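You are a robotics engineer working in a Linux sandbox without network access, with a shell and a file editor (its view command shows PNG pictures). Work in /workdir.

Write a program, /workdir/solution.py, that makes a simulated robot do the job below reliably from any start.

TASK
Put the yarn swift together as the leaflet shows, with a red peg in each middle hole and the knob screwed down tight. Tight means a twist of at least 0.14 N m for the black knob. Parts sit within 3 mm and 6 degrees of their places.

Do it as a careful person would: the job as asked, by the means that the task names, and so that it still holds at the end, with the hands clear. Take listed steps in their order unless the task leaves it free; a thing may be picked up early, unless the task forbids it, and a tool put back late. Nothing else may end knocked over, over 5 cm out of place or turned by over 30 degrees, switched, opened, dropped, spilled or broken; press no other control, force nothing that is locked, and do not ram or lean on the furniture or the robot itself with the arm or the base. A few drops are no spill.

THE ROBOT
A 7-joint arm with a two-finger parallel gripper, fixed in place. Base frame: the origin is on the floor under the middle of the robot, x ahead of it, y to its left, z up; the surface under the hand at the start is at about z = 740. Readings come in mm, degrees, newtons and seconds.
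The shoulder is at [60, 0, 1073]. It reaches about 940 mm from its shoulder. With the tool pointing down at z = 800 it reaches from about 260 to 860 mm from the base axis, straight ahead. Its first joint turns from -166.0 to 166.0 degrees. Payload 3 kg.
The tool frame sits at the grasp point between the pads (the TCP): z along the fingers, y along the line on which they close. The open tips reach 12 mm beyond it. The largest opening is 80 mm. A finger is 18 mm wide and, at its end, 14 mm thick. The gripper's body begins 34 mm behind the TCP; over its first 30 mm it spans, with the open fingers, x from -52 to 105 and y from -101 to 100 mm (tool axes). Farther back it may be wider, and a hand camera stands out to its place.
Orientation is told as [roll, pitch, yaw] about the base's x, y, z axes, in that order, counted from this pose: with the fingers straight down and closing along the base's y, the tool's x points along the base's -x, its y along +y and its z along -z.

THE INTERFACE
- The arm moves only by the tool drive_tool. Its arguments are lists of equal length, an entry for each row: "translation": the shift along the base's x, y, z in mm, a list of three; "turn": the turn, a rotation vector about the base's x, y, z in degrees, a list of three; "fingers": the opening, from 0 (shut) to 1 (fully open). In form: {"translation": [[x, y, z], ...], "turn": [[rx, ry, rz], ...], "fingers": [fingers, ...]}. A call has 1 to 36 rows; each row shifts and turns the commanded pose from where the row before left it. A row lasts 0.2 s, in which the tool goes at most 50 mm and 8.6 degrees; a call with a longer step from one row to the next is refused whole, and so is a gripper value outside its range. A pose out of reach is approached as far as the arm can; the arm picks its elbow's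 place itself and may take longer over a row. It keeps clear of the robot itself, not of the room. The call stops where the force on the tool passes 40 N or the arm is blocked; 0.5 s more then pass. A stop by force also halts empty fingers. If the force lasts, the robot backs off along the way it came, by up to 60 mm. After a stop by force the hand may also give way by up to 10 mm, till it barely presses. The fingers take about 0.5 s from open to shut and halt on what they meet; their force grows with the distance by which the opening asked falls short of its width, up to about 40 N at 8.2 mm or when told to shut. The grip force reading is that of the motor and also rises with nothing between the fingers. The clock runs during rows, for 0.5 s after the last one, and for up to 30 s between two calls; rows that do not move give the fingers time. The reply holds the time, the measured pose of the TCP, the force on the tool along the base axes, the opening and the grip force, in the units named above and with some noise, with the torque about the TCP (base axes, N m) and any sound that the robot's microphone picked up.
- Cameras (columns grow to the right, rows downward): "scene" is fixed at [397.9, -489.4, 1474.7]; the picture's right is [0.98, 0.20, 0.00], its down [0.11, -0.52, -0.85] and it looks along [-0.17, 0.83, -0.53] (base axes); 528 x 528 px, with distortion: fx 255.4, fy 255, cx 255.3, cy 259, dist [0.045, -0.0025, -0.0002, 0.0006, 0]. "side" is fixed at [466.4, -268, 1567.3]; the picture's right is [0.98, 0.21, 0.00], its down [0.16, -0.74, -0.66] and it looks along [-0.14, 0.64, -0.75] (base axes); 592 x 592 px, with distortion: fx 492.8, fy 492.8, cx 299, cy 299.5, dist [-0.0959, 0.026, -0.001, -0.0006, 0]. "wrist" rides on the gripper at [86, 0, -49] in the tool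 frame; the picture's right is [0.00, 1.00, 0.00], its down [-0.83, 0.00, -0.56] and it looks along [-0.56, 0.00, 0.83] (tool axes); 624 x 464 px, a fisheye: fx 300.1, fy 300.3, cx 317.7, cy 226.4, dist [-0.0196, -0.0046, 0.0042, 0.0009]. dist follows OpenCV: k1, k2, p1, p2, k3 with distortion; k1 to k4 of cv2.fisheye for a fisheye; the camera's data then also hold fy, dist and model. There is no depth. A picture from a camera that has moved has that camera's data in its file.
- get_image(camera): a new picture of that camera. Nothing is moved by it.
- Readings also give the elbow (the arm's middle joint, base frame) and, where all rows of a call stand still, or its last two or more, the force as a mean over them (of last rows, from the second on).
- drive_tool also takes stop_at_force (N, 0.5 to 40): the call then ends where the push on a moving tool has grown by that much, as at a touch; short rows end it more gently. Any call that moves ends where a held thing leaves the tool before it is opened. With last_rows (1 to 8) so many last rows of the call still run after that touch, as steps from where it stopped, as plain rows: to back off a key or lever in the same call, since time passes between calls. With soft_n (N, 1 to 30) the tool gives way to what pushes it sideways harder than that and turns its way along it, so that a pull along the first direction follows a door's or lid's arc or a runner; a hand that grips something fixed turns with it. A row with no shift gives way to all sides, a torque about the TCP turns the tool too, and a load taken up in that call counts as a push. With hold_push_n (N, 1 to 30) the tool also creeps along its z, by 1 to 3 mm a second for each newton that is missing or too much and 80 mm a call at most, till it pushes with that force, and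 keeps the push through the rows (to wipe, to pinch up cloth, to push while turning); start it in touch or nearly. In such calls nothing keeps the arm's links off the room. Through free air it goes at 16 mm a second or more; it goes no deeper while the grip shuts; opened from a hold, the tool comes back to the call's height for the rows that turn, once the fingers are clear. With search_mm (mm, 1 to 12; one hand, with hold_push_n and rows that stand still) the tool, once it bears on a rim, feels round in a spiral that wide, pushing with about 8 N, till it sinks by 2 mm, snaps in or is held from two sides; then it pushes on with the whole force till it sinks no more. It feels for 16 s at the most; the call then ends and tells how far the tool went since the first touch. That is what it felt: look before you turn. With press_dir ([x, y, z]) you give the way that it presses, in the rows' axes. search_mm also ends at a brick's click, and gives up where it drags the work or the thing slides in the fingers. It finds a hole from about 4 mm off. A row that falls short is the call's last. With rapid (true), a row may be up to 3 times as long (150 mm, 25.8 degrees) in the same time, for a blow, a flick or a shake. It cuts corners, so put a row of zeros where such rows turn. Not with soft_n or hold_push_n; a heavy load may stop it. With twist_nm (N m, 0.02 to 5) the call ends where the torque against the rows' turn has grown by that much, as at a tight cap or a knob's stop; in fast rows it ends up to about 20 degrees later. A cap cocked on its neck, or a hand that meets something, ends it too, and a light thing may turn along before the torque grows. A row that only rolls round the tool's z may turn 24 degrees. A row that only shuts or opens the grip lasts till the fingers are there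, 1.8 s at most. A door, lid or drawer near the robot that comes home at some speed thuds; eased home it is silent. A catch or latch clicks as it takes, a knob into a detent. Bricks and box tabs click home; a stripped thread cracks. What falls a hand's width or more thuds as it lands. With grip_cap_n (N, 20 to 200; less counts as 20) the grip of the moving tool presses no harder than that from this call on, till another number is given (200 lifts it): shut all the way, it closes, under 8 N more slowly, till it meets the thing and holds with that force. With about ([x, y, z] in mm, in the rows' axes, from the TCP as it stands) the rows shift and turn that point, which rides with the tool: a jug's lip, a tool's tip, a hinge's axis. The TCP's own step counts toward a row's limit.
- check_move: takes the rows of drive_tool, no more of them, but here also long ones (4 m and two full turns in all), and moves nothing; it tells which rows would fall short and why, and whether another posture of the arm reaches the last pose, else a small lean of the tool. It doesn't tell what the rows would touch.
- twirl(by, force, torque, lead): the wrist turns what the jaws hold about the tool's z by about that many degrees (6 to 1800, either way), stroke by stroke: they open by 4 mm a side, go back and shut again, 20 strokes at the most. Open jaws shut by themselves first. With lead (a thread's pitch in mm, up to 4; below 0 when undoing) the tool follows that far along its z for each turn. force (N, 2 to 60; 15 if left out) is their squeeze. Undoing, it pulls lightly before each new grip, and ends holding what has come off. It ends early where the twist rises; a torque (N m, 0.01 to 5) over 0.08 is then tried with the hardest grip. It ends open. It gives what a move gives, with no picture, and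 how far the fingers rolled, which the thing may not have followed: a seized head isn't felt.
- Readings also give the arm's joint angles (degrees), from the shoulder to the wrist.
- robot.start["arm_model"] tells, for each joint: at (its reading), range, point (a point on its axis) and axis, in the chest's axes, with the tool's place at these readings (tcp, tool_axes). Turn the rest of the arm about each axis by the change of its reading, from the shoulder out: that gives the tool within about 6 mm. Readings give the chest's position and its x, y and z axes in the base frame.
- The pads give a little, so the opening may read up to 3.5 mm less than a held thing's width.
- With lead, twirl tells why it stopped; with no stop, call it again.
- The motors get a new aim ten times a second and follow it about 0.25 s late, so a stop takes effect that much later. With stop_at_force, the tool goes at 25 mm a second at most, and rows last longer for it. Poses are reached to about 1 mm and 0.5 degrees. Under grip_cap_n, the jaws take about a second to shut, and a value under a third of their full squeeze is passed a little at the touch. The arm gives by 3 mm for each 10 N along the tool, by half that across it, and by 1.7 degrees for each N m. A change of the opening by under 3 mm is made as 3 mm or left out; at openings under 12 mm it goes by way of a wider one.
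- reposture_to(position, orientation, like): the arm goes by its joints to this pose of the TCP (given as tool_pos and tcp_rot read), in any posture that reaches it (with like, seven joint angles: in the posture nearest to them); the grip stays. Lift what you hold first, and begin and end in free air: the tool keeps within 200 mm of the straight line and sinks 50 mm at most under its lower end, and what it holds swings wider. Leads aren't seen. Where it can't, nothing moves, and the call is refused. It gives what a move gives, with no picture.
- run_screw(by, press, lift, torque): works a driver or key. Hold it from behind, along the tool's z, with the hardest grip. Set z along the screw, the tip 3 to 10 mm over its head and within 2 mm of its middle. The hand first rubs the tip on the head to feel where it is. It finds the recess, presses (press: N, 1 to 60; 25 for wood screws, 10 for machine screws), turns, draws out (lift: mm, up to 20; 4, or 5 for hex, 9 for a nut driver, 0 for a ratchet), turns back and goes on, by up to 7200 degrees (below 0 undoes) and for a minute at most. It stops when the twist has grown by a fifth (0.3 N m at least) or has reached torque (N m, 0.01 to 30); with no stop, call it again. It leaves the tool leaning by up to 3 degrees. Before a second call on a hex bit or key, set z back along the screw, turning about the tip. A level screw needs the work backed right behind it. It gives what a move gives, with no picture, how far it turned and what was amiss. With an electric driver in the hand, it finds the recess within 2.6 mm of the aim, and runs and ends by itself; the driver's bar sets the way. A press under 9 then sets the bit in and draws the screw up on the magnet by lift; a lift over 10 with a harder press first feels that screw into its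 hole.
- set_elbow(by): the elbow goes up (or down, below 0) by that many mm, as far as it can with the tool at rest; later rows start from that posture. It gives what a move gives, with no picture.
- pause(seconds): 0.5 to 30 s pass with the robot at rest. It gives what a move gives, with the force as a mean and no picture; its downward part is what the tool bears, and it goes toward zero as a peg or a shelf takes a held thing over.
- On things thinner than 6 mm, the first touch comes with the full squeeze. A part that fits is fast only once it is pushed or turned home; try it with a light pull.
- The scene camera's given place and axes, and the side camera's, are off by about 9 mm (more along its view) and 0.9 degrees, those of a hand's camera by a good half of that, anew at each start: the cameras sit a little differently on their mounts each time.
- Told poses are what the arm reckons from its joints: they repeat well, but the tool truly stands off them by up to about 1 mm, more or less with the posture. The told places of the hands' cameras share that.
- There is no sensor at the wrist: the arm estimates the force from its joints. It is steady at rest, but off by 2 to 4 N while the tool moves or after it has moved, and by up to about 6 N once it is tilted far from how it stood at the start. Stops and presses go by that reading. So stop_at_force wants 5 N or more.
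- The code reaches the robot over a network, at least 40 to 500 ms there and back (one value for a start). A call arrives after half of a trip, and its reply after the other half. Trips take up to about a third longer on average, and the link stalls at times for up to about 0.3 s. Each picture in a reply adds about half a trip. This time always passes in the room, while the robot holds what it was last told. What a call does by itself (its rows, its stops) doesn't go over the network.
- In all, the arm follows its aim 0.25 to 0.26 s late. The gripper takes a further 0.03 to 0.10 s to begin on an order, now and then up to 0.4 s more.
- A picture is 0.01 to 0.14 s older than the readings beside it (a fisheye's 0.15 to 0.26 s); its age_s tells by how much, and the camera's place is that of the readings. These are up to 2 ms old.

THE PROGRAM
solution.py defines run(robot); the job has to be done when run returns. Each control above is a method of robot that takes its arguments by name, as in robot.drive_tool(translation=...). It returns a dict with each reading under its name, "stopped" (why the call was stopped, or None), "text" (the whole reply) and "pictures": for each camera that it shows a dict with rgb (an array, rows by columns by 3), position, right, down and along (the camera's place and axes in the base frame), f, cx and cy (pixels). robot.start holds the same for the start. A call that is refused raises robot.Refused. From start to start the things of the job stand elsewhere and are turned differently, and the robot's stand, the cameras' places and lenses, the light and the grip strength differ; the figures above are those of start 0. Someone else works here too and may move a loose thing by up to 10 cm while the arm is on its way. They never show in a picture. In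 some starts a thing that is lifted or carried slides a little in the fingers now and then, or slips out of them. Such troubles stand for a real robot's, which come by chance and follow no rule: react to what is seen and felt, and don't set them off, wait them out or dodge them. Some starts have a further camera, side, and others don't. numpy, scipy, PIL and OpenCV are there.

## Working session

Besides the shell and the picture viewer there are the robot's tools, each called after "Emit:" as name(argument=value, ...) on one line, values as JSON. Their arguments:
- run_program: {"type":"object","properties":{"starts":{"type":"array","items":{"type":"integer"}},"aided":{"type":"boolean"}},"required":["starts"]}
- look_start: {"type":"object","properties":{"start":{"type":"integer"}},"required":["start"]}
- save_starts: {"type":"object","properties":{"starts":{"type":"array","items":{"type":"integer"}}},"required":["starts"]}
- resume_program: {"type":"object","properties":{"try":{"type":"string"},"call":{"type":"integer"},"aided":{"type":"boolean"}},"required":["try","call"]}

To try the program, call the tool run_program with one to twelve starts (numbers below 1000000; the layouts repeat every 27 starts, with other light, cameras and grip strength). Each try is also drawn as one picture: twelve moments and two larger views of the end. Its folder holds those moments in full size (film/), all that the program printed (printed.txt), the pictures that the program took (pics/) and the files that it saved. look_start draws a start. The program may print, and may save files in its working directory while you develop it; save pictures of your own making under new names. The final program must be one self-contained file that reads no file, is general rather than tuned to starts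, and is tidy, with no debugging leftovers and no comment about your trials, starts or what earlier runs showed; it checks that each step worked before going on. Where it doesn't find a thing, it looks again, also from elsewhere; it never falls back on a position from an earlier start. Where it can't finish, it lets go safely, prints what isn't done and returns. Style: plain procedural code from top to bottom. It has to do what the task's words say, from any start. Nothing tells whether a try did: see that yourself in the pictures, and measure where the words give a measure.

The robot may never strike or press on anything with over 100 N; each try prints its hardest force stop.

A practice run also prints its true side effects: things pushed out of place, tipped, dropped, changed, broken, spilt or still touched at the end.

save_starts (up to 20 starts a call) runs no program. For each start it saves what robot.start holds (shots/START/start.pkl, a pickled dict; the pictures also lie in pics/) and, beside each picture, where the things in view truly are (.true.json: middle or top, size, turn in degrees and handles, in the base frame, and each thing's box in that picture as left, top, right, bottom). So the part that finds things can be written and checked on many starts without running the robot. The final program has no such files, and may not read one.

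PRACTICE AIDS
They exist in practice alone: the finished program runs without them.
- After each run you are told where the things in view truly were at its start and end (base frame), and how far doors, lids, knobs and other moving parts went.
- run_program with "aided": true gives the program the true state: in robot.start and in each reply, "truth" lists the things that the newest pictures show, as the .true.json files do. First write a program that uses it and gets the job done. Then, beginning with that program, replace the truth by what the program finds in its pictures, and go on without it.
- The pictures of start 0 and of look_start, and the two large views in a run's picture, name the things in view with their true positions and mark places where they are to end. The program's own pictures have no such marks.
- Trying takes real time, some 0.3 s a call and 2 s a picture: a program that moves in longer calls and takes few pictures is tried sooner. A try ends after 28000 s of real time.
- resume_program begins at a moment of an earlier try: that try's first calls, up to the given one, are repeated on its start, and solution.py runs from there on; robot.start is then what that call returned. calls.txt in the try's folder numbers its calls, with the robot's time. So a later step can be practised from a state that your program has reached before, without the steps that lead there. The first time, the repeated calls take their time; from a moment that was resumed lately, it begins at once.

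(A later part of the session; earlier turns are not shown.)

```bash
cd /workdir; cat src/1_model.py src/2_*.py
```

```text
"""Put the yarn swift together: collar, dark arm, pale arm and knob on the foot, then the pegs.

Every thing is modelled as a few convex pieces. The same pieces are fitted to the edges in the
wrist camera's pictures, tell what hides what, and keep the hand clear of obstacles.
Lengths are in mm, angles in degrees, and poses are 4 x 4 matrices.
"""
import itertools
from types import SimpleNamespace

import cv2
import numpy as np
from numpy.linalg import inv, norm
from scipy.spatial import ConvexHull, cKDTree
from scipy.spatial.transform import Rotation

# ---------------------------------------------------------------- geometry


def pose(x=0.0, y=0.0, z=0.0, roll=0.0, pitch=0.0, yaw=0.0):
    matrix = np.eye(4)
    matrix[:3, :3] = Rotation.from_euler("xyz", [roll, pitch, yaw], degrees=True).as_matrix()
    matrix[:3, 3] = x, y, z
    return matrix


def angles(matrix):
    """Roll, pitch and yaw of a pose."""
    return np.degrees([np.arctan2(matrix[2, 1], matrix[2, 2]),
                       np.arctan2(-matrix[2, 0], np.hypot(matrix[0, 0], matrix[1, 0])),
                       np.arctan2(matrix[1, 0], matrix[0, 0])])


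def place(matrix, points):
    return np.asarray(points, float) @ matrix[:3, :3].T + matrix[:3, 3]


def raised(matrix, height):
    return pose(z=height) @ matrix


def levelled(matrix, height=0.0):
    """The pose stood upright about the point at this height on its z axis."""
    return pose(*place(matrix, (0, 0, height)), yaw=angles(matrix)[2]) @ pose(z=-height)


def lean(matrix):
    return np.degrees(np.arccos(np.clip(matrix[2, 2], -1, 1)))


def heading(matrix):
    """The bearing toward which a pose's z axis leans."""
    return np.degrees(np.arctan2(matrix[1, 2], matrix[0, 2]))


def motion(six):
    """The pose for a shift (first three values) and a rotation vector (last three)."""
    matrix = pose(*six[:3])
    matrix[:3, :3] = Rotation.from_rotvec(six[3:], degrees=True).as_matrix()
    return matrix


def difference(start, end):
    """The shift and the rotation vector, along the base's axes, from one pose to another."""
    turn = Rotation.from_matrix(end[:3, :3] @ start[:3, :3].T)
    return end[:3, 3] - start[:3, 3], turn.as_rotvec(degrees=True)


def unit(vectors):
    return vectors / np.maximum(norm(vectors, axis=-1, keepdims=True), 1e-9)


def convex(colour, corners, spacing=8):
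    """A convex piece: its mesh, its bounding planes and points spread over its skin."""
    hull = ConvexHull(np.array(corners, float))
    walls, low, high = np.unique(hull.equations.round(6), axis=0), hull.min_bound, hull.max_bound
    grid = np.stack(np.meshgrid(*[np.linspace(a, b, int((b - a) / spacing) + 2)
                                  for a, b in zip(low, high)]), -1).reshape(-1, 3)
    depths = grid @ walls[:, :3].T + walls[:, 3]
    depth, normal = depths.max(1), walls[depths.argmax(1), :3]
    points = (grid - depth[:, None] * normal)[abs(depth) < spacing / 2]
    return SimpleNamespace(colour=colour, hull=hull, walls=walls, skin=points,
                           middle=(low + high) / 2, half=(high - low) / 2)


def box(colour, xs, ys, zs, bevel=0.0, spacing=8):
    corners = np.array(list(itertools.product(xs, ys, zs)), float)
    inward = bevel * np.sign(corners.mean(0) - corners)
    return convex(colour, np.concatenate([corners + inward * (1 - axis) for axis in np.eye(3)]), spacing)


def lathe(colour, profile, x=0.0):
    """A round piece from (radius, height) pairs."""
    sides = 72 if profile[0][0] > 60 else 32
    return convex(colour, [(x + r * np.cos(a), r * np.sin(a), z) for r, z in profile
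                           for a in np.arange(sides) * 2 * np.pi / sides])


def hole(x, z, radius=5.15):
    return lathe("hole", [(radius, z), (radius, z + 0.05)], x)


def drawing(colour, x, y, width, height):
    """An oval printed on the leaflet's slanted face."""
    rim = [(x + width / 2 * np.cos(a), y + height / 2 * np.sin(a), z)
           for z in (0.2, 0.4) for a in np.arange(24) * np.pi / 12]
    return convex(colour, place(pose(y=-1.4, roll=60.5), rim), 30)


class Thing:
    """A rigid thing with its pose. It rides on its base, if it has one."""

    def __init__(self, name, pieces, at=np.eye(4), base=None, **traits):
        vars(self).update(name=name, pieces=pieces, pose=at, base=base, known=False, seat=None,
                          rests=[np.eye(4)], stands=True, farthest=930)
        vars(self).update(traits)


class Setback(Exception):
    """A try at a step has failed."""


def skin(item):
    return place(item.pose, np.concatenate([piece.skin for piece in item.pieces]))


# ---------------------------------------------------------------- the kit and the hand

ARM_HOLES = (-180, -145, -110, 110, 145, 180)
MIDDLE_HOLES = (-145, 145)
BLOCK_HOLES = (-75, -25, 25, 75)
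ACROSS = (-14.9, 14.9)

FOOT = [lathe("teal", [(69, 0), (70, 11), (69, 13.6), (30, 29)]),
        lathe("teal", [(29, 27), (22.4, 34)]),
        lathe("steel", [(5, 34), (5, 66), (4, 81)])]
COLLAR = [lathe("brass", [(17.9, 0), (18.2, 14)]), hole(0, 14, 5.8)]
DARK_ARM = [box("dark", (-205, -15.2), ACROSS, (0, 20), 0.7),
            box("dark", (15.2, 205), ACROSS, (0, 20), 0.7),
            box("notch", (-30, 30), (-14.8, 14.8), (0.1, 10), 0.7),
            *[hole(x, 20) for x in ARM_HOLES]]
PALE_ARM = [box("pale", (-205, -15.2), ACROSS, (0, 20), 0.7),
            box("pale", (15.2, 205), ACROSS, (0, 20), 0.7),
            box("pale", (-17, 17), ACROSS, (10, 20), 0.7),
            *[hole(x, 20) for x in (0, *ARM_HOLES)]]
KNOB = [lathe("black", [(10.1, 0), (11, 10)]),
        lathe("black", [(11, 9), (15.9, 13.3), (16.6, 26.5), (13.9, 30)])]
PEG = [lathe("tenon", [(4, 0), (4.7, 1.5), (4.7, 15)]),
       lathe("red", [(7.55, 15), (8, 90)]),
       lathe("red", [(8, 87), (10.85, 94), (10.9, 102.3), (9.85, 104.4), (5.2, 107.7)])]
BLOCK = [box("pale", (-100, 100), (-30, 30), (0, 18), 0.9)]
LEAFLET = [convex("paper", [(x, y, z) for x in (-210, 210)
                            for y, z in ((-1, 0), (149, 265), (195, 0))], 12),
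           drawing("teal", -151, 187, 90, 54), drawing("faded", -50, 170, 66, 39),
           drawing("faded", 51, 176, 37, 22), drawing("brass", -50, 204, 18, 15),
           drawing("brass", -15, 261, 25, 21), drawing("black", -115, 130, 21, 22),
           drawing("black", -151, 73, 16, 17)]

PALM = [convex("hand", [(x, y, z) for y in (-102, 102)
                        for x, z in ((-52, -34), (15, -34), (33, -40), (33, -100), (-52, -100))]),
        box("hand", (33, 105), (-24, 24), (-90, -34)),
        box("hand", (-52, 52), (-52, 52), (-200, -100))]
FINGER = [box("pad", (-9.5, 9.5), (0, 14.5), (-6, 12)),
          convex("hand", [(x, y, z) for x in (-10, 10)
                          for y, z in ((7, -6), (15, -6), (29, -24), (29, -36), (12, -36))])]
NOMINAL_TABLE = 740.0
SHOULDER = np.array([60.0, 0.0, 1073.0])
TRUNK = Thing("robot", [box("robot", (-130, 130), (-130, 130), (-350, 150), spacing=25)], pose(*SHOULDER))
DOWN = pose(pitch=180)

# Colours as log(red / green), log(green / blue) and a quarter of the log brightness,
# all taken against the table top.
COLOURS = {"table": (0, 0, -0.05), "teal": (-0.36, -0.05, -0.15), "faded": (-0.14, -0.01, -0.07),
           "brass": (0.21, 0.72, -0.14), "dark": (0.28, 0.25, -0.19), "pale": (0.2, 0.34, -0.05),
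           "red": (0.68, 0.13, -0.16), "black": (0, -0.02, -0.29)}
EDGE_COLOURS = {**COLOURS, "notch": (0.28, 0.25, -0.27), "tenon": (0.24, 0.36, -0.14)}

# How far a pose may be off in x, y, z and about these axes.
SLIDING = (8, 8, 1, 0.02, 0.02, 5)
SLIDING_ROUND = (8, 8, 1, 0.02, 0.02, 0.01)
TUMBLED = (10, 10, 15, 8, 8, 5)
LEANING = (0.5, 0.5, 0.5, 6, 6, 0.01)
ROCKING = (0.02, 0.02, 0.5, 2, 2, 2)
NOTCHED = (0.1, 0.1, 0.2, 0.3, 0.3, 1)
THREADED = (0.5, 0.5, 5, 1, 1, 0.01)
PLACED = (0.5, 0.5, 5, 3, 3, 2)
RELEASED = (2, 2, 2, 3, 3, 3)
GRIPPED = (4, 0.7, 3, 0.4, 5, 0.5)

state = SimpleNamespace()


def on_side(height, middle, yaws, pitch=90):
    """Poses of a round thing on its side, with the middle of its axis at a height over the origin."""
    return [pose(z=height, pitch=pitch, yaw=yaw) @ pose(z=-middle) for yaw in yaws]


def lay_out_kit():
    """Enter the things of the job in the state, all still to be found.

    A stencil is a plan of rounded bars (x, y, length, width) of some colours at a height, to be
    tried at some yaws. Rests are the ways in which a thing may lie under its stencil. Turns are
    the yaws that leave it as it is. A grip is the TCP's place (x, z) in its frame, and its waist is
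    where it is taken when it has fallen over. Play is how far it can move on its base.
    """
    round_one = dict(yaws=[0], turns=range(0, 360, 15))
    long_one = dict(yaws=range(0, 180, 3), turns=(0, 180))
    arm = dict(long_one, width=30, waist=10, grips=[(35, 17), (70, 17), (-35, 17), (100, 17)])
    state.foot = Thing("foot", FOOT, **round_one, width=10, grips=[(0, 64)],
                       rests=[pose(yaw=yaw) for yaw in range(0, 360, 12)],
                       stencil=(["teal"], 12, [(0, 0, 136, 136)]))
    state.collar = Thing("collar", COLLAR, **round_one, width=36, grips=[(0, 17)], play=NOTCHED,
                         rests=[np.eye(4), *on_side(18, 7, range(0, 180, 30))], waist=7,
                         stencil=(["brass"], 10, [(0, 0, 34, 34)]))
    state.dark = Thing("dark arm", DARK_ARM, **arm, play=ROCKING, stencil=(["dark"], 14, [(0, 0, 410, 28)]))
    state.pale = Thing("pale arm", PALE_ARM, **arm, play=NOTCHED, stencil=(["pale"], 18, [(0, 0, 410, 28)]))
    state.knob = Thing("knob", KNOB, **round_one, width=32, grips=[(0, 23)], play=THREADED,
                       rests=[np.eye(4), pose(z=30, pitch=180), *on_side(16.6, 18, range(0, 360, 40))],
                       waist=21, stencil=(["black"], 22, [(0, 0, 30, 30)]))
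    state.block = Thing("peg block", BLOCK, **long_one, stencil=(["pale", "red"], 14, [(0, 0, 200, 56)]))
    state.leaflet = Thing("leaflet", LEAFLET, yaws=range(0, 360, 4), farthest=1200, stencil=(
        ["teal", "faded"], 155, [(-153, 100, 90, 70), (-50, 74, 64, 54), (51, 83, 36, 30), (151, 80, 32, 28)]))
    peg = dict(yaws=range(0, 180, 6), turns=range(0, 360, 15), width=16, grips=[(0, 78)], play=LEANING, stands=False,
               rests=on_side(9.5, 61, (0, 180), 87.6), waist=72, stencil=(["red"], 10, [(0, 0, 94, 17)]))
    state.pegs = [Thing(f"peg {n}", PEG, pose(x, 0, 5), state.block, **peg) for n, x in enumerate(BLOCK_HOLES, 1)]
    state.things = [state.foot, state.dark, state.pale, state.leaflet, state.block, state.collar,
                    state.knob, *state.pegs]


def family(item):
    """A thing and all that rides on it."""
    return [item] + [member for rider in state.things if rider.base is item for member in family(rider)]


def put(item, at):
    """Give a thing a new pose. What rides on it goes along."""
    change = at @ inv(item.pose)
    for member in family(item):
        member.pose = change @ member.pose


def others(*items):
    """All things whose place is known, but for these, their riders and what the hand holds."""
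    left_out = [member for item in (*items, state.held) if item for member in family(item)]
    return [member for item in state.things if item.known and not item.base
            for member in family(item) if member not in left_out]


def missing():
    """The things whose place is not known."""
    return [item for item in state.things if not item.base and not item.known]


def hand(tool, gap):
    """The hand as things, with the fingers this far apart."""
    return [Thing("palm", PALM, tool), Thing("finger", FINGER, tool @ pose(y=gap / 2)),
            Thing("finger", FINGER, tool @ pose(y=-gap / 2, yaw=180))]


def load(tool):
    """What the hand holds, as it would be with the tool at this pose."""
    return [Thing(item.name, item.pieces, tool @ inv(state.tool) @ item.pose)
            for item in (family(state.held) if state.held else [])]


# ---------------------------------------------------------------- pictures


def camera_pose(picture):
    matrix = pose(*picture["position"])
    axes = np.column_stack([picture["right"], picture["down"], picture["along"]])
    matrix[:3, :3] = Rotation.from_matrix(axes).as_matrix()
    return matrix


def develop(picture):
    """A wrist picture, balanced against the table top, with the hand as it took it."""
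    rgb = np.asarray(picture["rgb"], np.float32)
    coarse = rgb[::6, ::6].reshape(-1, 3)
    rgb = rgb / np.median(coarse[coarse.min(1) >= np.percentile(coarse.min(1), 55)], 0)
    light = cv2.morphologyEx(cv2.medianBlur(rgb.min(2), 5), cv2.MORPH_CLOSE, np.ones((61, 61)))
    light = np.maximum(cv2.blur(light, (21, 21)), 0.3)
    logs = np.log(cv2.GaussianBlur(rgb, (0, 0), 0.7) + 0.05)
    hue = np.dstack([logs[..., 0] - logs[..., 1], logs[..., 1] - logs[..., 2], logs.mean(2) / 4])
    level = hue - np.log(light)[..., None] * np.float32([0, 0, 0.25])
    label = np.argmin([np.square(level - np.float32(colour)).sum(2) for colour in COLOURS.values()], 0)
    return SimpleNamespace(lens=picture, rgb=rgb ** 2.2, hue=hue, label=label.astype(np.uint8),
                           tool=state.tool, gap=state.gap, load=load(state.tool))


def eye(view):
    return view.tool @ state.mount


def project(view, points):
    x, y, z = place(inv(eye(view)), points).T
    off_axis = np.hypot(x, y) + 1e-9
    angle = np.arctan2(off_axis, z)
    scale = angle * np.polyval([*view.lens["dist"][::-1], 1], np.minimum(angle, 1.3) ** 2) / off_axis
    return np.column_stack([view.lens["cx"] + view.lens["f"] * x * scale,
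                            view.lens["cy"] + view.lens["fy"] * y * scale])


def in_frame(view, pixels):
    rows, columns = view.rgb.shape[:2]
    inside = ((pixels > 4) & (pixels < (columns - 5, rows - 5))).all(1)
    return inside & (norm(pixels - (view.lens["cx"], view.lens["cy"]), axis=1) < 0.5 * columns)


def sample(image, pixels):
    return cv2.remap(image, pixels.astype(np.float32), None, cv2.INTER_LINEAR,
                     borderMode=cv2.BORDER_REPLICATE)


def cast(origin, rays, things):
    """For each ray: the distance to the first piece it meets, that piece's colour and owner."""
    nearest = np.full(len(rays), np.inf)
    colour, owner = np.full(len(rays), "table"), np.full(len(rays), -1)
    for index, item in enumerate(things):
        start, ways = place(inv(item.pose), origin), rays @ item.pose[:3, :3]
        for piece in item.pieces:
            to_middle = piece.middle - start
            close = np.flatnonzero(to_middle @ to_middle - (ways @ to_middle) ** 2
                                   < piece.half @ piece.half)
            if len(close):
                slope = ways[close] @ piece.walls[:, :3].T + 1e-12
                reach = -(piece.walls[:, :3] @ start + piece.walls[:, 3]) / slope
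                enter = np.where(slope < 0, reach, -np.inf).max(1)
                leave = np.where(slope > 0, reach, np.inf).min(1)
                met = (enter > 0) & (enter < leave) & (enter < nearest[close])
                nearest[close[met]] = enter[met]
                colour[close[met]], owner[close[met]] = piece.colour, index
    return nearest, colour, owner


def outline(piece, start, pitch):
    """Points on a piece's outline as seen from start, a pitch (radians) apart, with normals."""
    hull = piece.hull
    facing = hull.equations[:, :3] @ start + hull.equations[:, 3] > 0
    face, side = np.nonzero(facing[:, None] & ~facing[hull.neighbors])
    a, b = (hull.points[hull.simplices[face, (side + k) % 3]] - start for k in (1, 2))
    normal = unit(np.cross(a, b))
    normal *= np.sign(normal @ (start - piece.middle))[:, None]
    spans = norm(unit(a) - unit(b), axis=1)
    ends = np.cumsum(spans)
    marks = np.arange(pitch / 2, spans.sum(), pitch)
    edge = np.searchsorted(ends, marks)
    share = (ends[edge] - marks) / spans[edge]
    weight_a, weight_b = share / norm(a[edge], axis=1), (1 - share) / norm(b[edge], axis=1)
    share = (weight_a / (weight_a + weight_b))[:, None]
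    return start + share * a[edge] + (1 - share) * b[edge], normal[edge]


def expected_edges(view, item, around):
    """Where a thing's outline should show.

    Gives points, outward normals, the changes of colour, and which points are inner details.
    """
    origin, pixel = eye(view)[:3, 3], 1 / view.lens["f"]
    start = place(inv(item.pose), origin)
    found = [outline(piece, start, pixel * (2 if piece.colour == "hole" else 4))
             for piece in item.pieces]
    own = np.concatenate([[piece.colour] * len(points)
                          for piece, (points, _) in zip(item.pieces, found)])
    points = place(item.pose, np.concatenate([points for points, _ in found]))
    normals = np.concatenate([normals for _, normals in found]) @ item.pose[:3, :3].T
    keep = in_frame(view, project(view, points)) & np.isin(own, [*COLOURS, "notch", "hole"])
    points, normals, own = points[keep], normals[keep], own[keep]
    rays, distance = unit(points - origin), norm(points - origin, axis=1)
    fingers = hand(view.tool, view.gap)
    things = [item, *fingers, *[other for other in around + view.load if other.name != item.name]]
    _, inner, owner = cast(origin, rays - normals * pixel, things)
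    behind, outer, _ = cast(origin, rays + 3 * normals * pixel, things)
    keep = (owner == 0) & (inner == own) & (outer != own) & (behind > distance - 10)
    keep &= ~np.isin(outer, ["pad", "hole", "steel"])
    beside, part, _ = cast(origin, rays + 6 * normals * pixel, fingers)
    keep &= beside > distance + np.where(part == "pad", 60, -15)
    change = [(0, 0, -1) if a == "hole"
              else np.subtract(EDGE_COLOURS[a], EDGE_COLOURS.get(b, COLOURS["table"]))
              for a, b in zip(own[keep], outer[keep])]
    detail = (own == "hole") | np.isin(outer, ["notch", "tenon"])
    return points[keep], normals[keep], unit(np.reshape(change, (-1, 3))), detail[keep]


def seen_edges(view, item, around, reach):
    """Search across the expected outline for the real one.

    Gives, for the outer outline and for the details: the points, how each one's pixel moves across
    the outline per mm, how many pixels outward the real edge lies, and whether one was found.
    """
    points, normals, change, detail = expected_edges(view, item, around)
    if len(points) < 3:
        return []
    pixels = project(view, points)
    tangents = np.cross(normals, unit(points - eye(view)[:3, 3]))
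    along, outward = unit(project(view, points + tangents) - pixels), project(view, points + normals) - pixels
    across = outward - along * (outward * along).sum(1, keepdims=True)
    slopes, across = normals * norm(across, axis=1, keepdims=True), unit(across)
    steps = np.arange(-reach - 1.5, reach + 2, 0.5)
    signal = np.einsum("psc,pc->ps", sample(view.hue, pixels[:, None] + steps[:, None] * across[:, None]), change)
    drop = signal[:, :-6] - signal[:, 6:]
    best = (drop * (1 - 0.4 * (steps[3:-3] / reach) ** 2)).argmax(1)
    found = (drop[np.arange(len(best)), best] > 0.045) & (best > 0) & (best < drop.shape[1] - 1)
    offset = steps[3:-3][best]
    for _ in range(2):
        window = offset[:, None] + np.linspace(-2.25, 2.25, 10)
        colours = sample(view.rgb, pixels[:, None] + window[..., None] * across[:, None])
        contrast = colours[:, 0] - colours[:, -1]
        share = np.einsum("psc,pc->ps", colours - colours[:, -1:], contrast)
        share /= (contrast ** 2).sum(1, keepdims=True) + 1e-9
        offset = offset + np.clip(0.5 * share.clip(0, 1).sum(1) - 2.5, -0.75, 0.75)
    return [(points[part], slopes[part], offset[part], found[part]) for part in (~detail, detail)]


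def levers(frame, points, slopes):
    """How the edges' pixels move with a shift and a turn along the axes of a frame."""
    points, slopes = place(inv(frame), points), slopes @ frame[:3, :3]
    return np.c_[slopes, np.radians(np.cross(points, slopes))]


def solve(blocks, stiffness, moved, reach):
    """One robust least-squares step from blocks of edges, and how well the blocks then agree."""
    step = np.zeros(len(moved))
    for width in (0.6 * reach, 0.3 * reach, 0.3 * reach):
        normal, pull = stiffness, -stiffness @ moved
        for rows, offset, found in blocks:
            # The edges of one thing err together, so their joint weight is capped.
            weight = found * min(4, 120 / (found.sum() + 1))
            weighted = rows.T * weight / (1 + ((offset - rows @ step) / width) ** 2) ** 2
            normal, pull = normal + weighted @ rows, pull + weighted @ offset
        step = np.linalg.solve(normal, pull)
    counts = np.array([len(found) for _, _, found in blocks])
    # An edge agrees if it lies within about a pixel and half a millimetre of the model.
    agree = np.array([(found & (abs(offset - rows @ step) < 1 + 0.45 * norm(rows[:, :3], axis=1))).sum()
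                      for rows, offset, found in blocks])
    say = np.minimum(counts, 30)
    return step, (agree / np.maximum(counts, 1)) @ say / (say.sum() + 4)


def fit(item, views, play, frame=None, reaches=(12, 8, 5, 3, 3)):
    """Fit the pose of a thing, with its riders, to the pictures.

    play tells how far it may be off along and about the axes of the frame (by default, level axes
    through the thing's origin). Gives the share of its outline that is confirmed.
    """
    start, members = item.pose, family(item)
    frame = levelled(start) if frame is None else frame
    around = others(item) + ([] if item is state.held else members)
    stiffness, moved = np.diag(1 / np.square(play)), np.zeros(6)
    for reach in reaches:
        blocks = [(levers(frame, points, slopes), offset, found) for view in views for member in members
                  for points, slopes, offset, found in seen_edges(view, member, around, reach)]
        step, confirmed = solve(blocks, stiffness, moved, reach)
        moved += step
        put(item, frame @ motion(moved) @ inv(frame) @ start)
    return confirmed


def fit_from(starts, enough, item, views, *how):
    """Fit a thing from one starting pose after another, until enough of it is confirmed."""
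    best = (-1, None)
    for start in starts:
        put(item, start)
        confirmed = fit(item, views, *how)
        if confirmed > best[0] + 0.03:
            best = confirmed, item.pose
        if confirmed > enough:
            break
    put(item, best[1])
    return best[0]


def calibrate(views, items, reaches):
    """Fit the camera's mount and the table's height, together with things standing on the table.

    Gives the share of their outlines that is confirmed.
    """
    play = np.r_[6, 6, 10, 1, 1, 1, 1, np.tile([30, 30, 10], len(items)),
                 np.tile([0.5, 0.5, 0.5, 0.1, 0.1, 0.1], len(views))]
    first_view = 7 + 3 * len(items)
    stiffness, moved = np.diag(1 / np.square(play)), np.zeros(len(play))
    mount, table = state.mount, state.table
    starts, tools = [item.pose for item in items], [view.tool for view in views]
    for reach in reaches:
        blocks = []
        for (v, view), (i, item) in itertools.product(enumerate(views), enumerate(items)):
            for points, slopes, offset, found in seen_edges(view, item, others(), reach):
                rows = np.zeros((len(points), len(play)))
                rows[:, :6], rows[:, 6] = -levers(eye(view), points, slopes), slopes[:, 2]
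                rows[:, 7 + 3 * i + np.arange(3)] = levers(item.pose, points, slopes)[:, [0, 1, 5]]
                rows[:, first_view + 6 * v + np.arange(6)] = -levers(view.tool, points, slopes)
                blocks.append((rows, offset, found))
        step, confirmed = solve(blocks, stiffness, moved, reach)
        moved += step
        state.mount, state.table = mount @ motion(moved[:6]), table + moved[6]
        for item, start, (x, y, yaw) in zip(items, starts, moved[7:first_view].reshape(-1, 3)):
            item.pose = start @ pose(x, y, moved[6], yaw=yaw)
        for view, tool, six in zip(views, tools, moved[first_view:].reshape(-1, 6)):
            view.tool = tool @ motion(six)
    for view, tool in zip(views, tools):
        view.tool = tool
    return confirmed


def colour_map(views, colours, height, grid, hiding):
    """A plan of the plane at this height: the share of pictures that show these colours there."""
    points = np.c_[grid.reshape(-1, 2), np.full(grid[..., 0].size, height)]
    shown, seen = np.zeros(len(points)), np.zeros(len(points))
    for view in views:
        pixels, origin = project(view, points), eye(view)[:3, 3]
        index = np.flatnonzero(in_frame(view, pixels))
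        rays = points[index] - origin
        in_front = hand(view.tool, view.gap) + view.load + hiding
        index = index[cast(origin, unit(rays), in_front)[0] > norm(rays, axis=1)]
        column, row = pixels[index].round().astype(int).T
        seen[index] += 1
        shown[index] += np.isin(view.label[row, column], [list(COLOURS).index(c) for c in colours])
    return (shown / (seen + 0.2)).reshape(grid.shape[:2]).astype(np.float32)


def stencil_matches(views, item, level, hiding, count):
    """The best places (score, pose) for a thing's stencil, with the thing this high over the table."""
    (colours, height, bars), yaws, level, cell = item.stencil, item.yaws, state.table + level, 4
    xs, ys = np.arange(-400, 1200, cell), np.arange(-1100, 1100, cell)
    grid = np.stack(np.meshgrid(xs, ys, indexing="ij"), -1)
    plan = colour_map(views, colours, level + height, grid, hiding)
    size = int(max(np.hypot(abs(x) + length / 2, y) + width / 2 + 20 for x, y, length, width in bars) / cell)
    u, v = np.mgrid[-size:size + 1, -size:size + 1] * cell
    scores = np.empty((len(yaws), *plan.shape), np.float32)
    for score, yaw in zip(scores, np.radians(yaws)):
        along, across = u * np.cos(yaw) + v * np.sin(yaw), v * np.cos(yaw) - u * np.sin(yaw)
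        out = np.min([np.hypot(np.maximum(abs(along - x) - (length - width) / 2, 0), across - y) - width / 2
                      for x, y, length, width in bars], 0)
        inside, ring = out < 0, (out > 10) & (out < 22)
        score[:] = cv2.filter2D(plan, -1, inside / inside.sum() - ring / ring.sum())
    best, matches = scores.max(0) * (norm(grid - SHOULDER[:2], axis=2) < item.farthest), []
    for _ in range(count):
        i, j = np.unravel_index(best.argmax(), best.shape)
        matches.append((best[i, j], pose(xs[i], ys[j], level, yaw=yaws[scores[:, i, j].argmax()])))
        best[norm(grid - grid[i, j], axis=2) < 40] = -1
    return matches


def find(item, views):
    """Search the pictures for a thing that rests on the table, or else leans on something."""
    best = (0, item.pose)
    for height, play in ((0, SLIDING), (0, TUMBLED), (30, TUMBLED), (60, TUMBLED)):
        for score, at in stencil_matches(views, item, height, others(item), 3):
            if score > 0.2:
                confirmed = fit_from([at @ rest for rest in item.rests], 0.75, item, views, play)
                merit = confirmed + score / 4 - 0.08 * (play is TUMBLED)
                propped = play is SLIDING or clearances([item], others(item)).min() < 10
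                if confirmed > 0.5 and merit > best[0] and propped and height_over_table([item]) > -4:
                    best = merit, item.pose
        if best[0] > 0.85:
            break
    put(item, best[1])
    item.known = best[0] > 0
```

```bash
cd /workdir; cat src/3_*.py src/4_*.py
```

```text
# ---------------------------------------------------------------- moving

FAR = 40.0
HOVER = 60
SAFE_HEIGHT = 240


def polar(tool):
    """A tool pose as distance and bearing from the shoulder, height, roll, pitch and relative yaw."""
    x, y, _ = tool[:3, 3] - SHOULDER
    bearing = np.degrees(np.arctan2(y, x))
    roll, pitch, yaw = angles(tool @ DOWN)
    return np.array([np.hypot(x, y), bearing, tool[2, 3], roll, pitch, (yaw - bearing + 135) % 360 - 135])


def from_polar(distance, bearing, z, roll=0.0, pitch=0.0, yaw=0.0):
    return pose(*SHOULDER[:2], yaw=bearing) @ pose(distance, 0, z, roll, pitch, yaw) @ DOWN


def spare_reach(tool):
    """How far the arm is from being stretched out."""
    axis = tool[:3, 2]
    inward = SHOULDER - place(tool, (0, 0, -207))
    to_shoulder = inward - 88 * unit(inward - axis * (inward @ axis))
    return 719.4 - norm(to_shoulder)


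def clearances(movers, things):
    """How near the movers come to each of the things."""
    skins = [skin(item) for item in things]
    points = np.concatenate(skins)
    gaps = np.full(len(points), FAR)
    for mover in movers:
        local = place(inv(mover.pose), points)
        for piece in mover.pieces:
            close = np.flatnonzero((abs(local - piece.middle) < piece.half + FAR).all(1))
            depth = (local[close] @ piece.walls[:, :3].T + piece.walls[:, 3]).max(1)
            gaps[close] = np.minimum(gaps[close], depth)
    return np.minimum.reduceat(gaps, np.cumsum([0] + [len(points) for points in skins[:-1]]))


def height_over_table(things):
    return min(place(item.pose, piece.hull.points)[:, 2].min()
               for item in things for piece in item.pieces) - state.table


def way(start, end, step, turn=7.0):
    """Tool poses from one polar pose to another, in steps of no more than these."""
    change = end - start
    length = norm([change[0], np.radians(change[1]) * max(start[0], end[0]), change[2]])
    turning = norm([change[3], change[4], change[1] + change[5]])
    count = int(max(length / step, turning / turn)) + 1
    return [from_polar(*between) for between in np.linspace(start, end, count + 1)[1:]]


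def set_tool(tool):
    if state.held:
        put(state.held, tool @ inv(state.tool) @ state.held.pose)
    state.tool = tool


def read(reply):
    """Take in the readings of a reply. Gives the reason why the call was stopped, if it was."""
    set_tool(pose(*reply["tool_pos"], *reply["tcp_rot"]) @ DOWN)
    state.gap = reply["finger_gap"]
    if state.held and state.gap < state.held.width / 2:
        lost, state.held = state.held, None
        lost.known = False
        raise Setback(f"the {lost.name} has slipped out of the fingers")
    return reply["stopped"]


def drive(poses, **options):
    """Take the tool through these poses, one in each row. Gives the reason for a stop, if any."""
    steps = [difference(a, b) for a, b in zip([state.tool, *poses], poses)]
    for first in range(0, len(steps), 36):
        rows = steps[first:first + 36]
        stopped = read(state.robot.drive_tool(
            translation=[shift.tolist() for shift, _ in rows], turn=[turn.tolist() for _, turn in rows],
            fingers=[state.opening / 80] * len(rows), **options))
        if stopped:
            return stopped
    return None


def open_to(opening):
    state.opening = opening
    drive([state.tool])


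def move(goal, step=12):
    """Go straight to a pose nearby."""
    stopped = drive(way(polar(state.tool), polar(goal), step, 3))
    if stopped:
        raise Setback(f"a short move was stopped: {stopped}")


def feel(goal, force):
    """Go to a pose nearby, ever more slowly, and stop at a touch. Tells whether there was one."""
    start, end = polar(state.tool), polar(goal)
    near = end + (start - end) * min(1, 8 / (norm(difference(state.tool, goal)[0]) + 1e-6))
    return bool(drive(way(start, near, 5, 2) + way(near, end, 1.5, 1), stop_at_force=force))


def route(goal):
    """Polar corners of a low and short way to a pose that stays in reach and clear of all things."""
    start, end, around = polar(state.tool), polar(goal), [TRUNK, *others()]
    best = (2, None)
    for lift, inward in sorted(itertools.product((0, 25, 50, 75, 100, 140, 200, 280), (0, 100, 220)), key=sum):
        level = max(min(start[2], end[2]) + lift, state.table + SAFE_HEIGHT * bool(missing()))
        first, last = (np.r_[at[:2], max(at[2], level), at[3:]] for at in (start, end))
        inner = [np.r_[max(at[0] - inward, 400), at[1:]] for at in (first, last) if inward]
        corners = [first, *inner, last]
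        least = FAR
        for tool in [from_polar(*first)] + [tool for a, b in zip(corners, corners[1:]) for tool in way(a, b, 25, 5)]:
            movers = hand(tool, max(state.gap, state.opening)) + load(tool)
            least = min(least, 5 * spare_reach(tool), 3 * height_over_table(movers), *clearances(movers, around))
            if least <= best[0]:
                break
        else:
            best = least, [start, *corners, end]
        if best[0] >= 20:
            break
    if not best[1]:
        raise Setback("there is no free way")
    return best[1]


def travel(goal):
    """Go to a pose, over or around whatever is in the way."""
    corners, poses = route(goal), []
    tilted = max(lean(tool @ DOWN) for tool in (state.tool, goal)) > 15
    for a, b in zip(corners, corners[1:]):
        if norm(b - a) > 0.01:
            leg = way(a, b, *((25, 5) if state.held else (40, 7)))
            poses += leg + leg[-1:]
    stopped = drive(poses)
    if stopped:
        raise Setback(f"the arm was stopped on its way: {stopped}")
    if tilted:
        # Tilting the hand lets the elbow sink toward the table.
        read(state.robot.set_elbow(by=300))


def look():
    """Let the arm settle and take a picture."""
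    read(state.robot.pause(seconds=0.5))
    picture = state.robot.get_image(camera="wrist")["pictures"]["wrist"]
    if state.mount is None:
        state.mount = state.told_mount = inv(state.tool) @ camera_pose(picture)
    set_tool(camera_pose(picture) @ inv(state.told_mount))
    return develop(picture)


def look_from(tool):
    travel(tool)
    return look()


# ---------------------------------------------------------------- finding and checking things


def overview(bearing, distance=470):
    """A picture from high up. After each setback it is taken from a slightly different place."""
    bearing, distance = bearing + (0, 7, -7)[state.setbacks % 3], distance + (0, 40)[state.setbacks % 2]
    return look_from(from_polar(distance, np.clip(bearing, -70, 130), state.table + 410))


def spot(items, views):
    """Place things roughly by their stencils alone. Tells whether all of them show."""
    for item in items:
        score, at = stencil_matches(views, item, 0, [], 1)[0]
        put(item, at)
        item.known = score > 0.5
    return all(item.known for item in items)


def survey():
    """Find the large parts, calibrate the camera on them, and find everything else."""
    large, views = [state.foot, state.dark, state.pale], []
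    state.mount, state.table = state.told_mount, NOMINAL_TABLE
    for bearing in (polar(state.tool)[1], 45, 0, 90, -45):
        views.append(overview(bearing))
        if spot([state.foot], views):
            break
    middle = polar(state.foot.pose)[1]
    side = 1 if polar(state.tool)[1] > middle else -1
    views = []
    for offset in (32, 0, -32, -64, 64):
        views.append(overview(middle + side * offset))
        if len(views) >= 3 and spot(large, views):
            break
    else:
        raise Setback("the foot and the two arms are not all in sight")
    calibrate(views, large, (14, 10, 7, 5, 4))
    for item in (state.leaflet, state.block):
        find(item, views)

    distance, bearing = polar(state.pale.pose)[:2]
    near = [look_from(from_polar(min(distance, 680), bearing, state.table + 160, 0, pitch, yaw))
            for pitch, yaw in ((0, -90), (25, 90))]
    if calibrate(views + near, large, (14, 10, 7, 5, 4, 3, 3)) < 0.8 or not confirm(state.pale, near):
        raise Setback("the pictures do not agree with one another")
    take_stock(views)
    state.ground = ConvexHull(np.concatenate([skin(item)[:, :2] for item in others()]))


def confirm(item, views):
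    """Fit a thing that has no base anew. Tells whether it is still about where it was."""
    crossed = state.dark in family(item)[1:]
    spins = (0, 10, -10, 25, -25, 45, -45, 65, -65, 90) if crossed else [0]
    play = SLIDING if crossed or len(item.yaws) > 1 or lean(item.pose) > 1 else SLIDING_ROUND
    return fit_from([item.pose @ pose(yaw=spin) for spin in spins], 0.65, item, views, play) > 0.5


def check_seat(item, views):
    """See whether a thing sits in the seat that it was last brought to, or is near that at least."""
    base, offset = item.seat
    seat = base.pose @ offset
    put(item, seat)
    item.known = fit(item, views, PLACED) > 0.5
    off, askew = difference(seat, item.pose)
    if item.known and norm(off) < 2.5 and norm(askew) < 5.5:
        item.base = base
        put(item, seat @ pose(yaw=askew[2]))


def take_stock(views):
    """Check where all things are. Search for those that have moved, with more pictures if need be."""
    for item in state.things:
        if item.known and not item.base and item is not state.held:
            item.known = confirm(item, views)
    middle = polar(state.foot.pose)[1]
    for offset, distance in ((-20, 600), (20, 600), (55, 520), (-55, 520), (0, 400), (None, None)):
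        for item in missing():
            if item.seat:
                check_seat(item, views)
            if not item.base:
                find(item, views)
                item.seat = None if item.known else item.seat
        if not missing():
            return
        if distance:
            views = views + [overview(middle + offset, distance)]
    raise Setback("not in sight: " + ", ".join(item.name for item in missing()))


def look_around():
    state.opening, middle = 80, polar(state.foot.pose)[1]
    take_stock([look()] + [overview(middle + offset) for offset in (-30, 0, 30)])


def sight(item, view):
    """Fit a thing, and what it rides on, to a close picture."""
    if item.base:
        sight(item.base, view)
        before = item.pose
        if fit(item, [view], item.play) < 0.5:
            put(item, before)
            raise Setback(f"the {item.name} is not as it was")
    elif not confirm(item, [view]):
        item.known = False
        raise Setback(f"the {item.name} is no longer where it was")


def centred_in_fingers(at):
    """A pose as the closing fingers leave it: midway between them and square to them."""
    local = inv(state.tool @ DOWN) @ at
    pitch = np.degrees(np.arctan2(local[0, 2], local[2, 2]))
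    return state.tool @ DOWN @ pose(local[0, 3], 0, local[2, 3], pitch=pitch)


def check_hold(view):
    """See how the held thing lies in the fingers."""
    item, before = state.held, state.held.pose
    grip = inv(state.tool) @ centred_in_fingers(before @ inv(state.bias))
    starts = [state.tool @ pose(x, 0, z, pitch=pitch) @ grip for x, z, pitch in (
        (0, 0, 0), (0, 7, 0), (7, 0, 0), (-7, 0, 0), (0, 3, 12), (0, 3, -12), (0, 3, 25), (0, 3, -25))]
    if fit_from(starts, 0.65, item, [view], GRIPPED, state.tool, (28, 16, 9, 5, 3, 3)) < 0.5:
        put(item, before)
        raise Setback(f"the {item.name} cannot be made out in the fingers")
    put(item, item.pose @ state.bias)
```

```bash
cd /workdir; cat src/5_*.py
```

```text
# ---------------------------------------------------------------- taking and placing

PITCHES = (0, 10, -10, 20, -20, 30, -30, 42)
ROOM = 20
PEG_TURNS = {turn: 4 * abs(np.cos(np.radians(turn))) for turn in range(0, 360, 15)}

# Where to aim, try after try: toward the camera and across, from where the pictures put the mouth.
AIMS = ((0, 0), (1, 0), (-1, 0), (0, 0.9), (0, -0.9), (2, 0), (-2, 0), (0, 0))


def any_turn(item, cost=0.0):
    return dict.fromkeys(item.turns, cost)


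def grip_pose(item, grip):
    """The tool pose for a grip. A thing that leans in its seat is taken as if it stood straight."""
    return (levelled(item.pose, grip[2, 3]) if item.base else item.pose) @ grip


def stance(item, at, grip, around, turns):
    """The best way to hold a thing at a pose with a grip: its cost and the thing's turn.

    turns gives the turns that are allowed, each with a cost of its own.
    """
    best = (np.inf, None)
    for turn, cost in turns.items():
        tool = at @ pose(yaw=turn) @ grip
        if cost >= best[0] or lean(tool @ DOWN) > 55:
            continue
        spare, (distance, *_, yaw) = min(spare_reach(tool), spare_reach(raised(tool, HOVER))), polar(tool)
        low, high = (60, 150) if lean(tool @ DOWN) > 35 and distance < 520 else (-105, 195)
        if spare > 8 and low < yaw < high:
            movers = hand(tool, item.width + ROOM)
            gaps = np.r_[clearances(movers, [TRUNK, *around]), 2 * height_over_table(movers)]
            cost += 80 / spare + abs(yaw - 30) / 150 + np.sum(30 / np.maximum(gaps, 1) - 30 / FAR)
            if gaps.min() > 1.5 and cost < best[0]:
                best = cost, turn
    return best


def has_fallen(item):
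    return lean(item.pose) > 30 and len(item.turns) > 2


def grips_on(item):
    """The tool poses, in a thing's own frame, in which it can be taken, each with a cost."""
    if not has_fallen(item):
        return [(3 * rank + (8 + abs(pitch) / 2 if pitch else 0), pose(x, 0, z, pitch=pitch) @ DOWN)
                for pitch in PITCHES for rank, (x, z) in enumerate(item.grips)]
    x, y, z = place(item.pose, (0, 0, item.waist))
    waist = inv(item.pose) @ pose(x, y, max(z + 4.5, state.table + 17.5), yaw=heading(item.pose))
    return [(pitch / 5, waist @ pose(pitch=pitch, yaw=yaw) @ DOWN) for pitch in (0, 20, 40, 47) for yaw in (0, 180)]


def plan_grip(item, outlook):
    """The best grip on a thing: its cost, the grip and the thing's turn.

    outlook gives, for a grip, the cost of what is to follow for each turn.
    """
    around, best = family(item) + others(item), (np.inf, None, None)
    for cost, grip in grips_on(item):
        if cost < best[0]:
            more, turn = stance(item, grip_pose(item, grip) @ inv(grip), grip, around, outlook(grip))
            if cost + more < best[0]:
                best = cost + more, grip, turn
    return best


def bound_for(item, goal, turns):
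    """The outlook for a thing that is to be carried to a goal and put there in one of these turns."""
    return lambda grip: any_turn(item, stance(item, goal, grip, others(item), turns)[0])


def reach_for(item, outlook):
    """Bring the open fingers around a thing."""
    _, grip, turn = plan_grip(item, outlook)
    if grip is None:
        raise Setback(f"there is no way to take the {item.name}")
    grip = pose(yaw=turn) @ grip
    state.opening = item.width + ROOM
    travel(raised(grip_pose(item, grip), HOVER))
    sight(item, look())
    move(raised(grip_pose(item, grip), 40))
    if feel(grip_pose(item, grip), 9):
        raise Setback(f"the hand met something over the {item.name}")
    sight(item, look())
    if norm(difference(state.tool, grip_pose(item, grip))[0]) > 6:
        raise Setback(f"the {item.name} is not between the fingers")
    move(grip_pose(item, grip))
    return turn


def close_on(item):
    open_to(0)
    if abs(state.gap - item.width) > 4:
        open_to(item.width + ROOM)
        raise Setback(f"the fingers did not close on the {item.name}")


def pick(item, goal, turns):
    """Take a thing up, with a grip that suits its goal."""
    if state.held is item:
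        return
    turn = reach_for(item, bound_for(item, goal, turns))
    close_on(item)
    state.source = SimpleNamespace(base=item.base, tool=state.tool)
    state.held, state.bias = item, np.eye(4)
    item.pose = centred_in_fingers(item.pose @ pose(yaw=turn))
    item.base, item.seat, item.known = None, None, True
    lay_flat = has_fallen(item) and height_over_table([item]) < 2 and 86 < lean(item.pose) < 91
    move(raised(state.tool, 30), 6)
    view, expected = look(), item.pose
    check_hold(view)
    if lay_flat:
        # Its slant in the fingers is known better from the table than the camera can tell it.
        state.bias, item.pose = inv(item.pose) @ expected, expected


def holding_at(at):
    """The tool pose that brings the held thing to this pose."""
    return at @ inv(state.held.pose) @ state.tool


def best_turn(at, turns):
    """The turn in which the held thing is best put at a pose."""
    turn = stance(state.held, at, inv(state.held.pose) @ state.tool, others(), turns)[1]
    if turn is None:
        raise Setback(f"there is no room to place the {state.held.name}")
    return turn


def let_go():
    """Open the fingers, see that the thing clings to neither, and lift the hand off."""
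    item, state.held = state.held, None
    at, tool = item.pose, state.tool
    for nudge in (0, 2, -2):
        open_to(item.width + 5)
        feel(raised(tool @ pose(x=nudge), -2.5), 7)
        open_to(item.width + ROOM)
        put(item, at)
        confirmed = fit(item, [look()], RELEASED, None, (28, 16, 9, 5, 3))
        aside = place(inv(state.tool) @ item.pose, place(inv(at), tool[:3, 3]))[1]
        if confirmed > 0.5 and abs(aside) < 5:
            break
    move(raised(state.tool, HOVER))


def set_down(at):
    """Put the held thing on the table."""
    item = state.held
    at = at @ pose(yaw=best_turn(at, any_turn(item)))
    travel(holding_at(raised(at, 25)))
    check_hold(look())
    move(holding_at(raised(at, 12)))
    feel(holding_at(raised(at, -3)), 7)
    let_go()
    if lean(at) > 1:
        item.known = False
        look_around()
    else:
        put(item, pose(*item.pose[:2, 3] - at[:2, 3]) @ at)
        sight(item, look())


def shift(item, at):
    """Move a thing to another pose on the table."""
    pick(item, at, any_turn(item))
    set_down(at)


def insert(item, base, mouth, turns, depth, force, slack):
    """Take a thing and lower it into its seat, which lies depth under a mouth on the base.

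    It goes down until it meets this force, or to slack under its seat.
    """
    def over_mouth(height, aim=(0, 0)):
        aside = place(pose(yaw=angles(state.tool)[2]), (*aim, height))
        return pose(*place(base.pose, mouth) + aside, yaw=angles(base.pose)[2] + turn)

    def sunk():
        return place(base.pose, mouth)[2] - item.pose[2, 3]

    turn, height = 0, 4
    if not (state.held or item.base):
        make_handy(item, lambda grip: bound_for(item, over_mouth(-depth), turns)(grip))
    pick(item, over_mouth(-depth), turns)
    turn = best_turn(over_mouth(-depth), turns)
    item.seat = base, pose(*mouth) @ pose(z=-depth, yaw=turn)
    travel(holding_at(over_mouth(25)))
    for aim in AIMS:
        for _ in range(6):
            view = look()
            check_hold(view)
            sight(base, view)
            off, askew = difference(item.pose, over_mouth(height, aim))
            if norm(off[:2]) < 0.45 and abs(off[2]) < 2 and norm(askew) < 0.8:
                break
            move(holding_at(over_mouth(height, aim)))
        if sunk() < 1.5:
            feel(holding_at(over_mouth(-3.5, aim)), 6)
        if sunk() > 1.5:
            feel(holding_at(over_mouth(-depth - slack, aim)), force)
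            if sunk() > depth - 2.5:
                return
        # The cross tips away under a push, so a peg has to go all the way back.
        height = 4 - (sunk() if base is state.foot else 0)
        move(holding_at(over_mouth(height, aim)))
    raise Setback(f"the {item.name} does not go into its seat")


def leave_seated():
    """Let go of the held thing and see that it sits in its seat."""
    item = state.held
    let_go()
    view = look()
    sight(item.seat[0], view)
    check_seat(item, [view])
    if not item.base:
        raise Setback(f"the {item.name} does not sit right")


def plug_in(peg, base, mouth, depth):
    """Stand a peg in a hole. The fingers best close along the base, which then gives way sideways."""
    insert(peg, base, mouth, PEG_TURNS, depth, 6, 4)
    move(holding_at(base.pose @ peg.seat[1]))
    leave_seated()


def return_to_block():
    """Stand a peg in the hole of the block that it came from."""
    if state.source.base is state.block:
        along = place(inv(state.block.pose), state.source.tool[:3, 3])[0]
        plug_in(state.held, state.block, (min(BLOCK_HOLES, key=lambda x: abs(x - along)), 0, 18), 13)


def carry_back():
    """Bring the hand back over the place where it took the held thing, turned as it was then."""
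    travel(raised(state.source.tool, 40))


def lower_and_release():
    """Lower the held thing until it rests on something, and leave it there."""
    room = height_over_table(hand(state.tool, state.held.width + ROOM)) - 2
    feel(raised(state.tool, -min(height_over_table([state.held]) + 3, room)), 7)
    state.held.known = False
    let_go()
```

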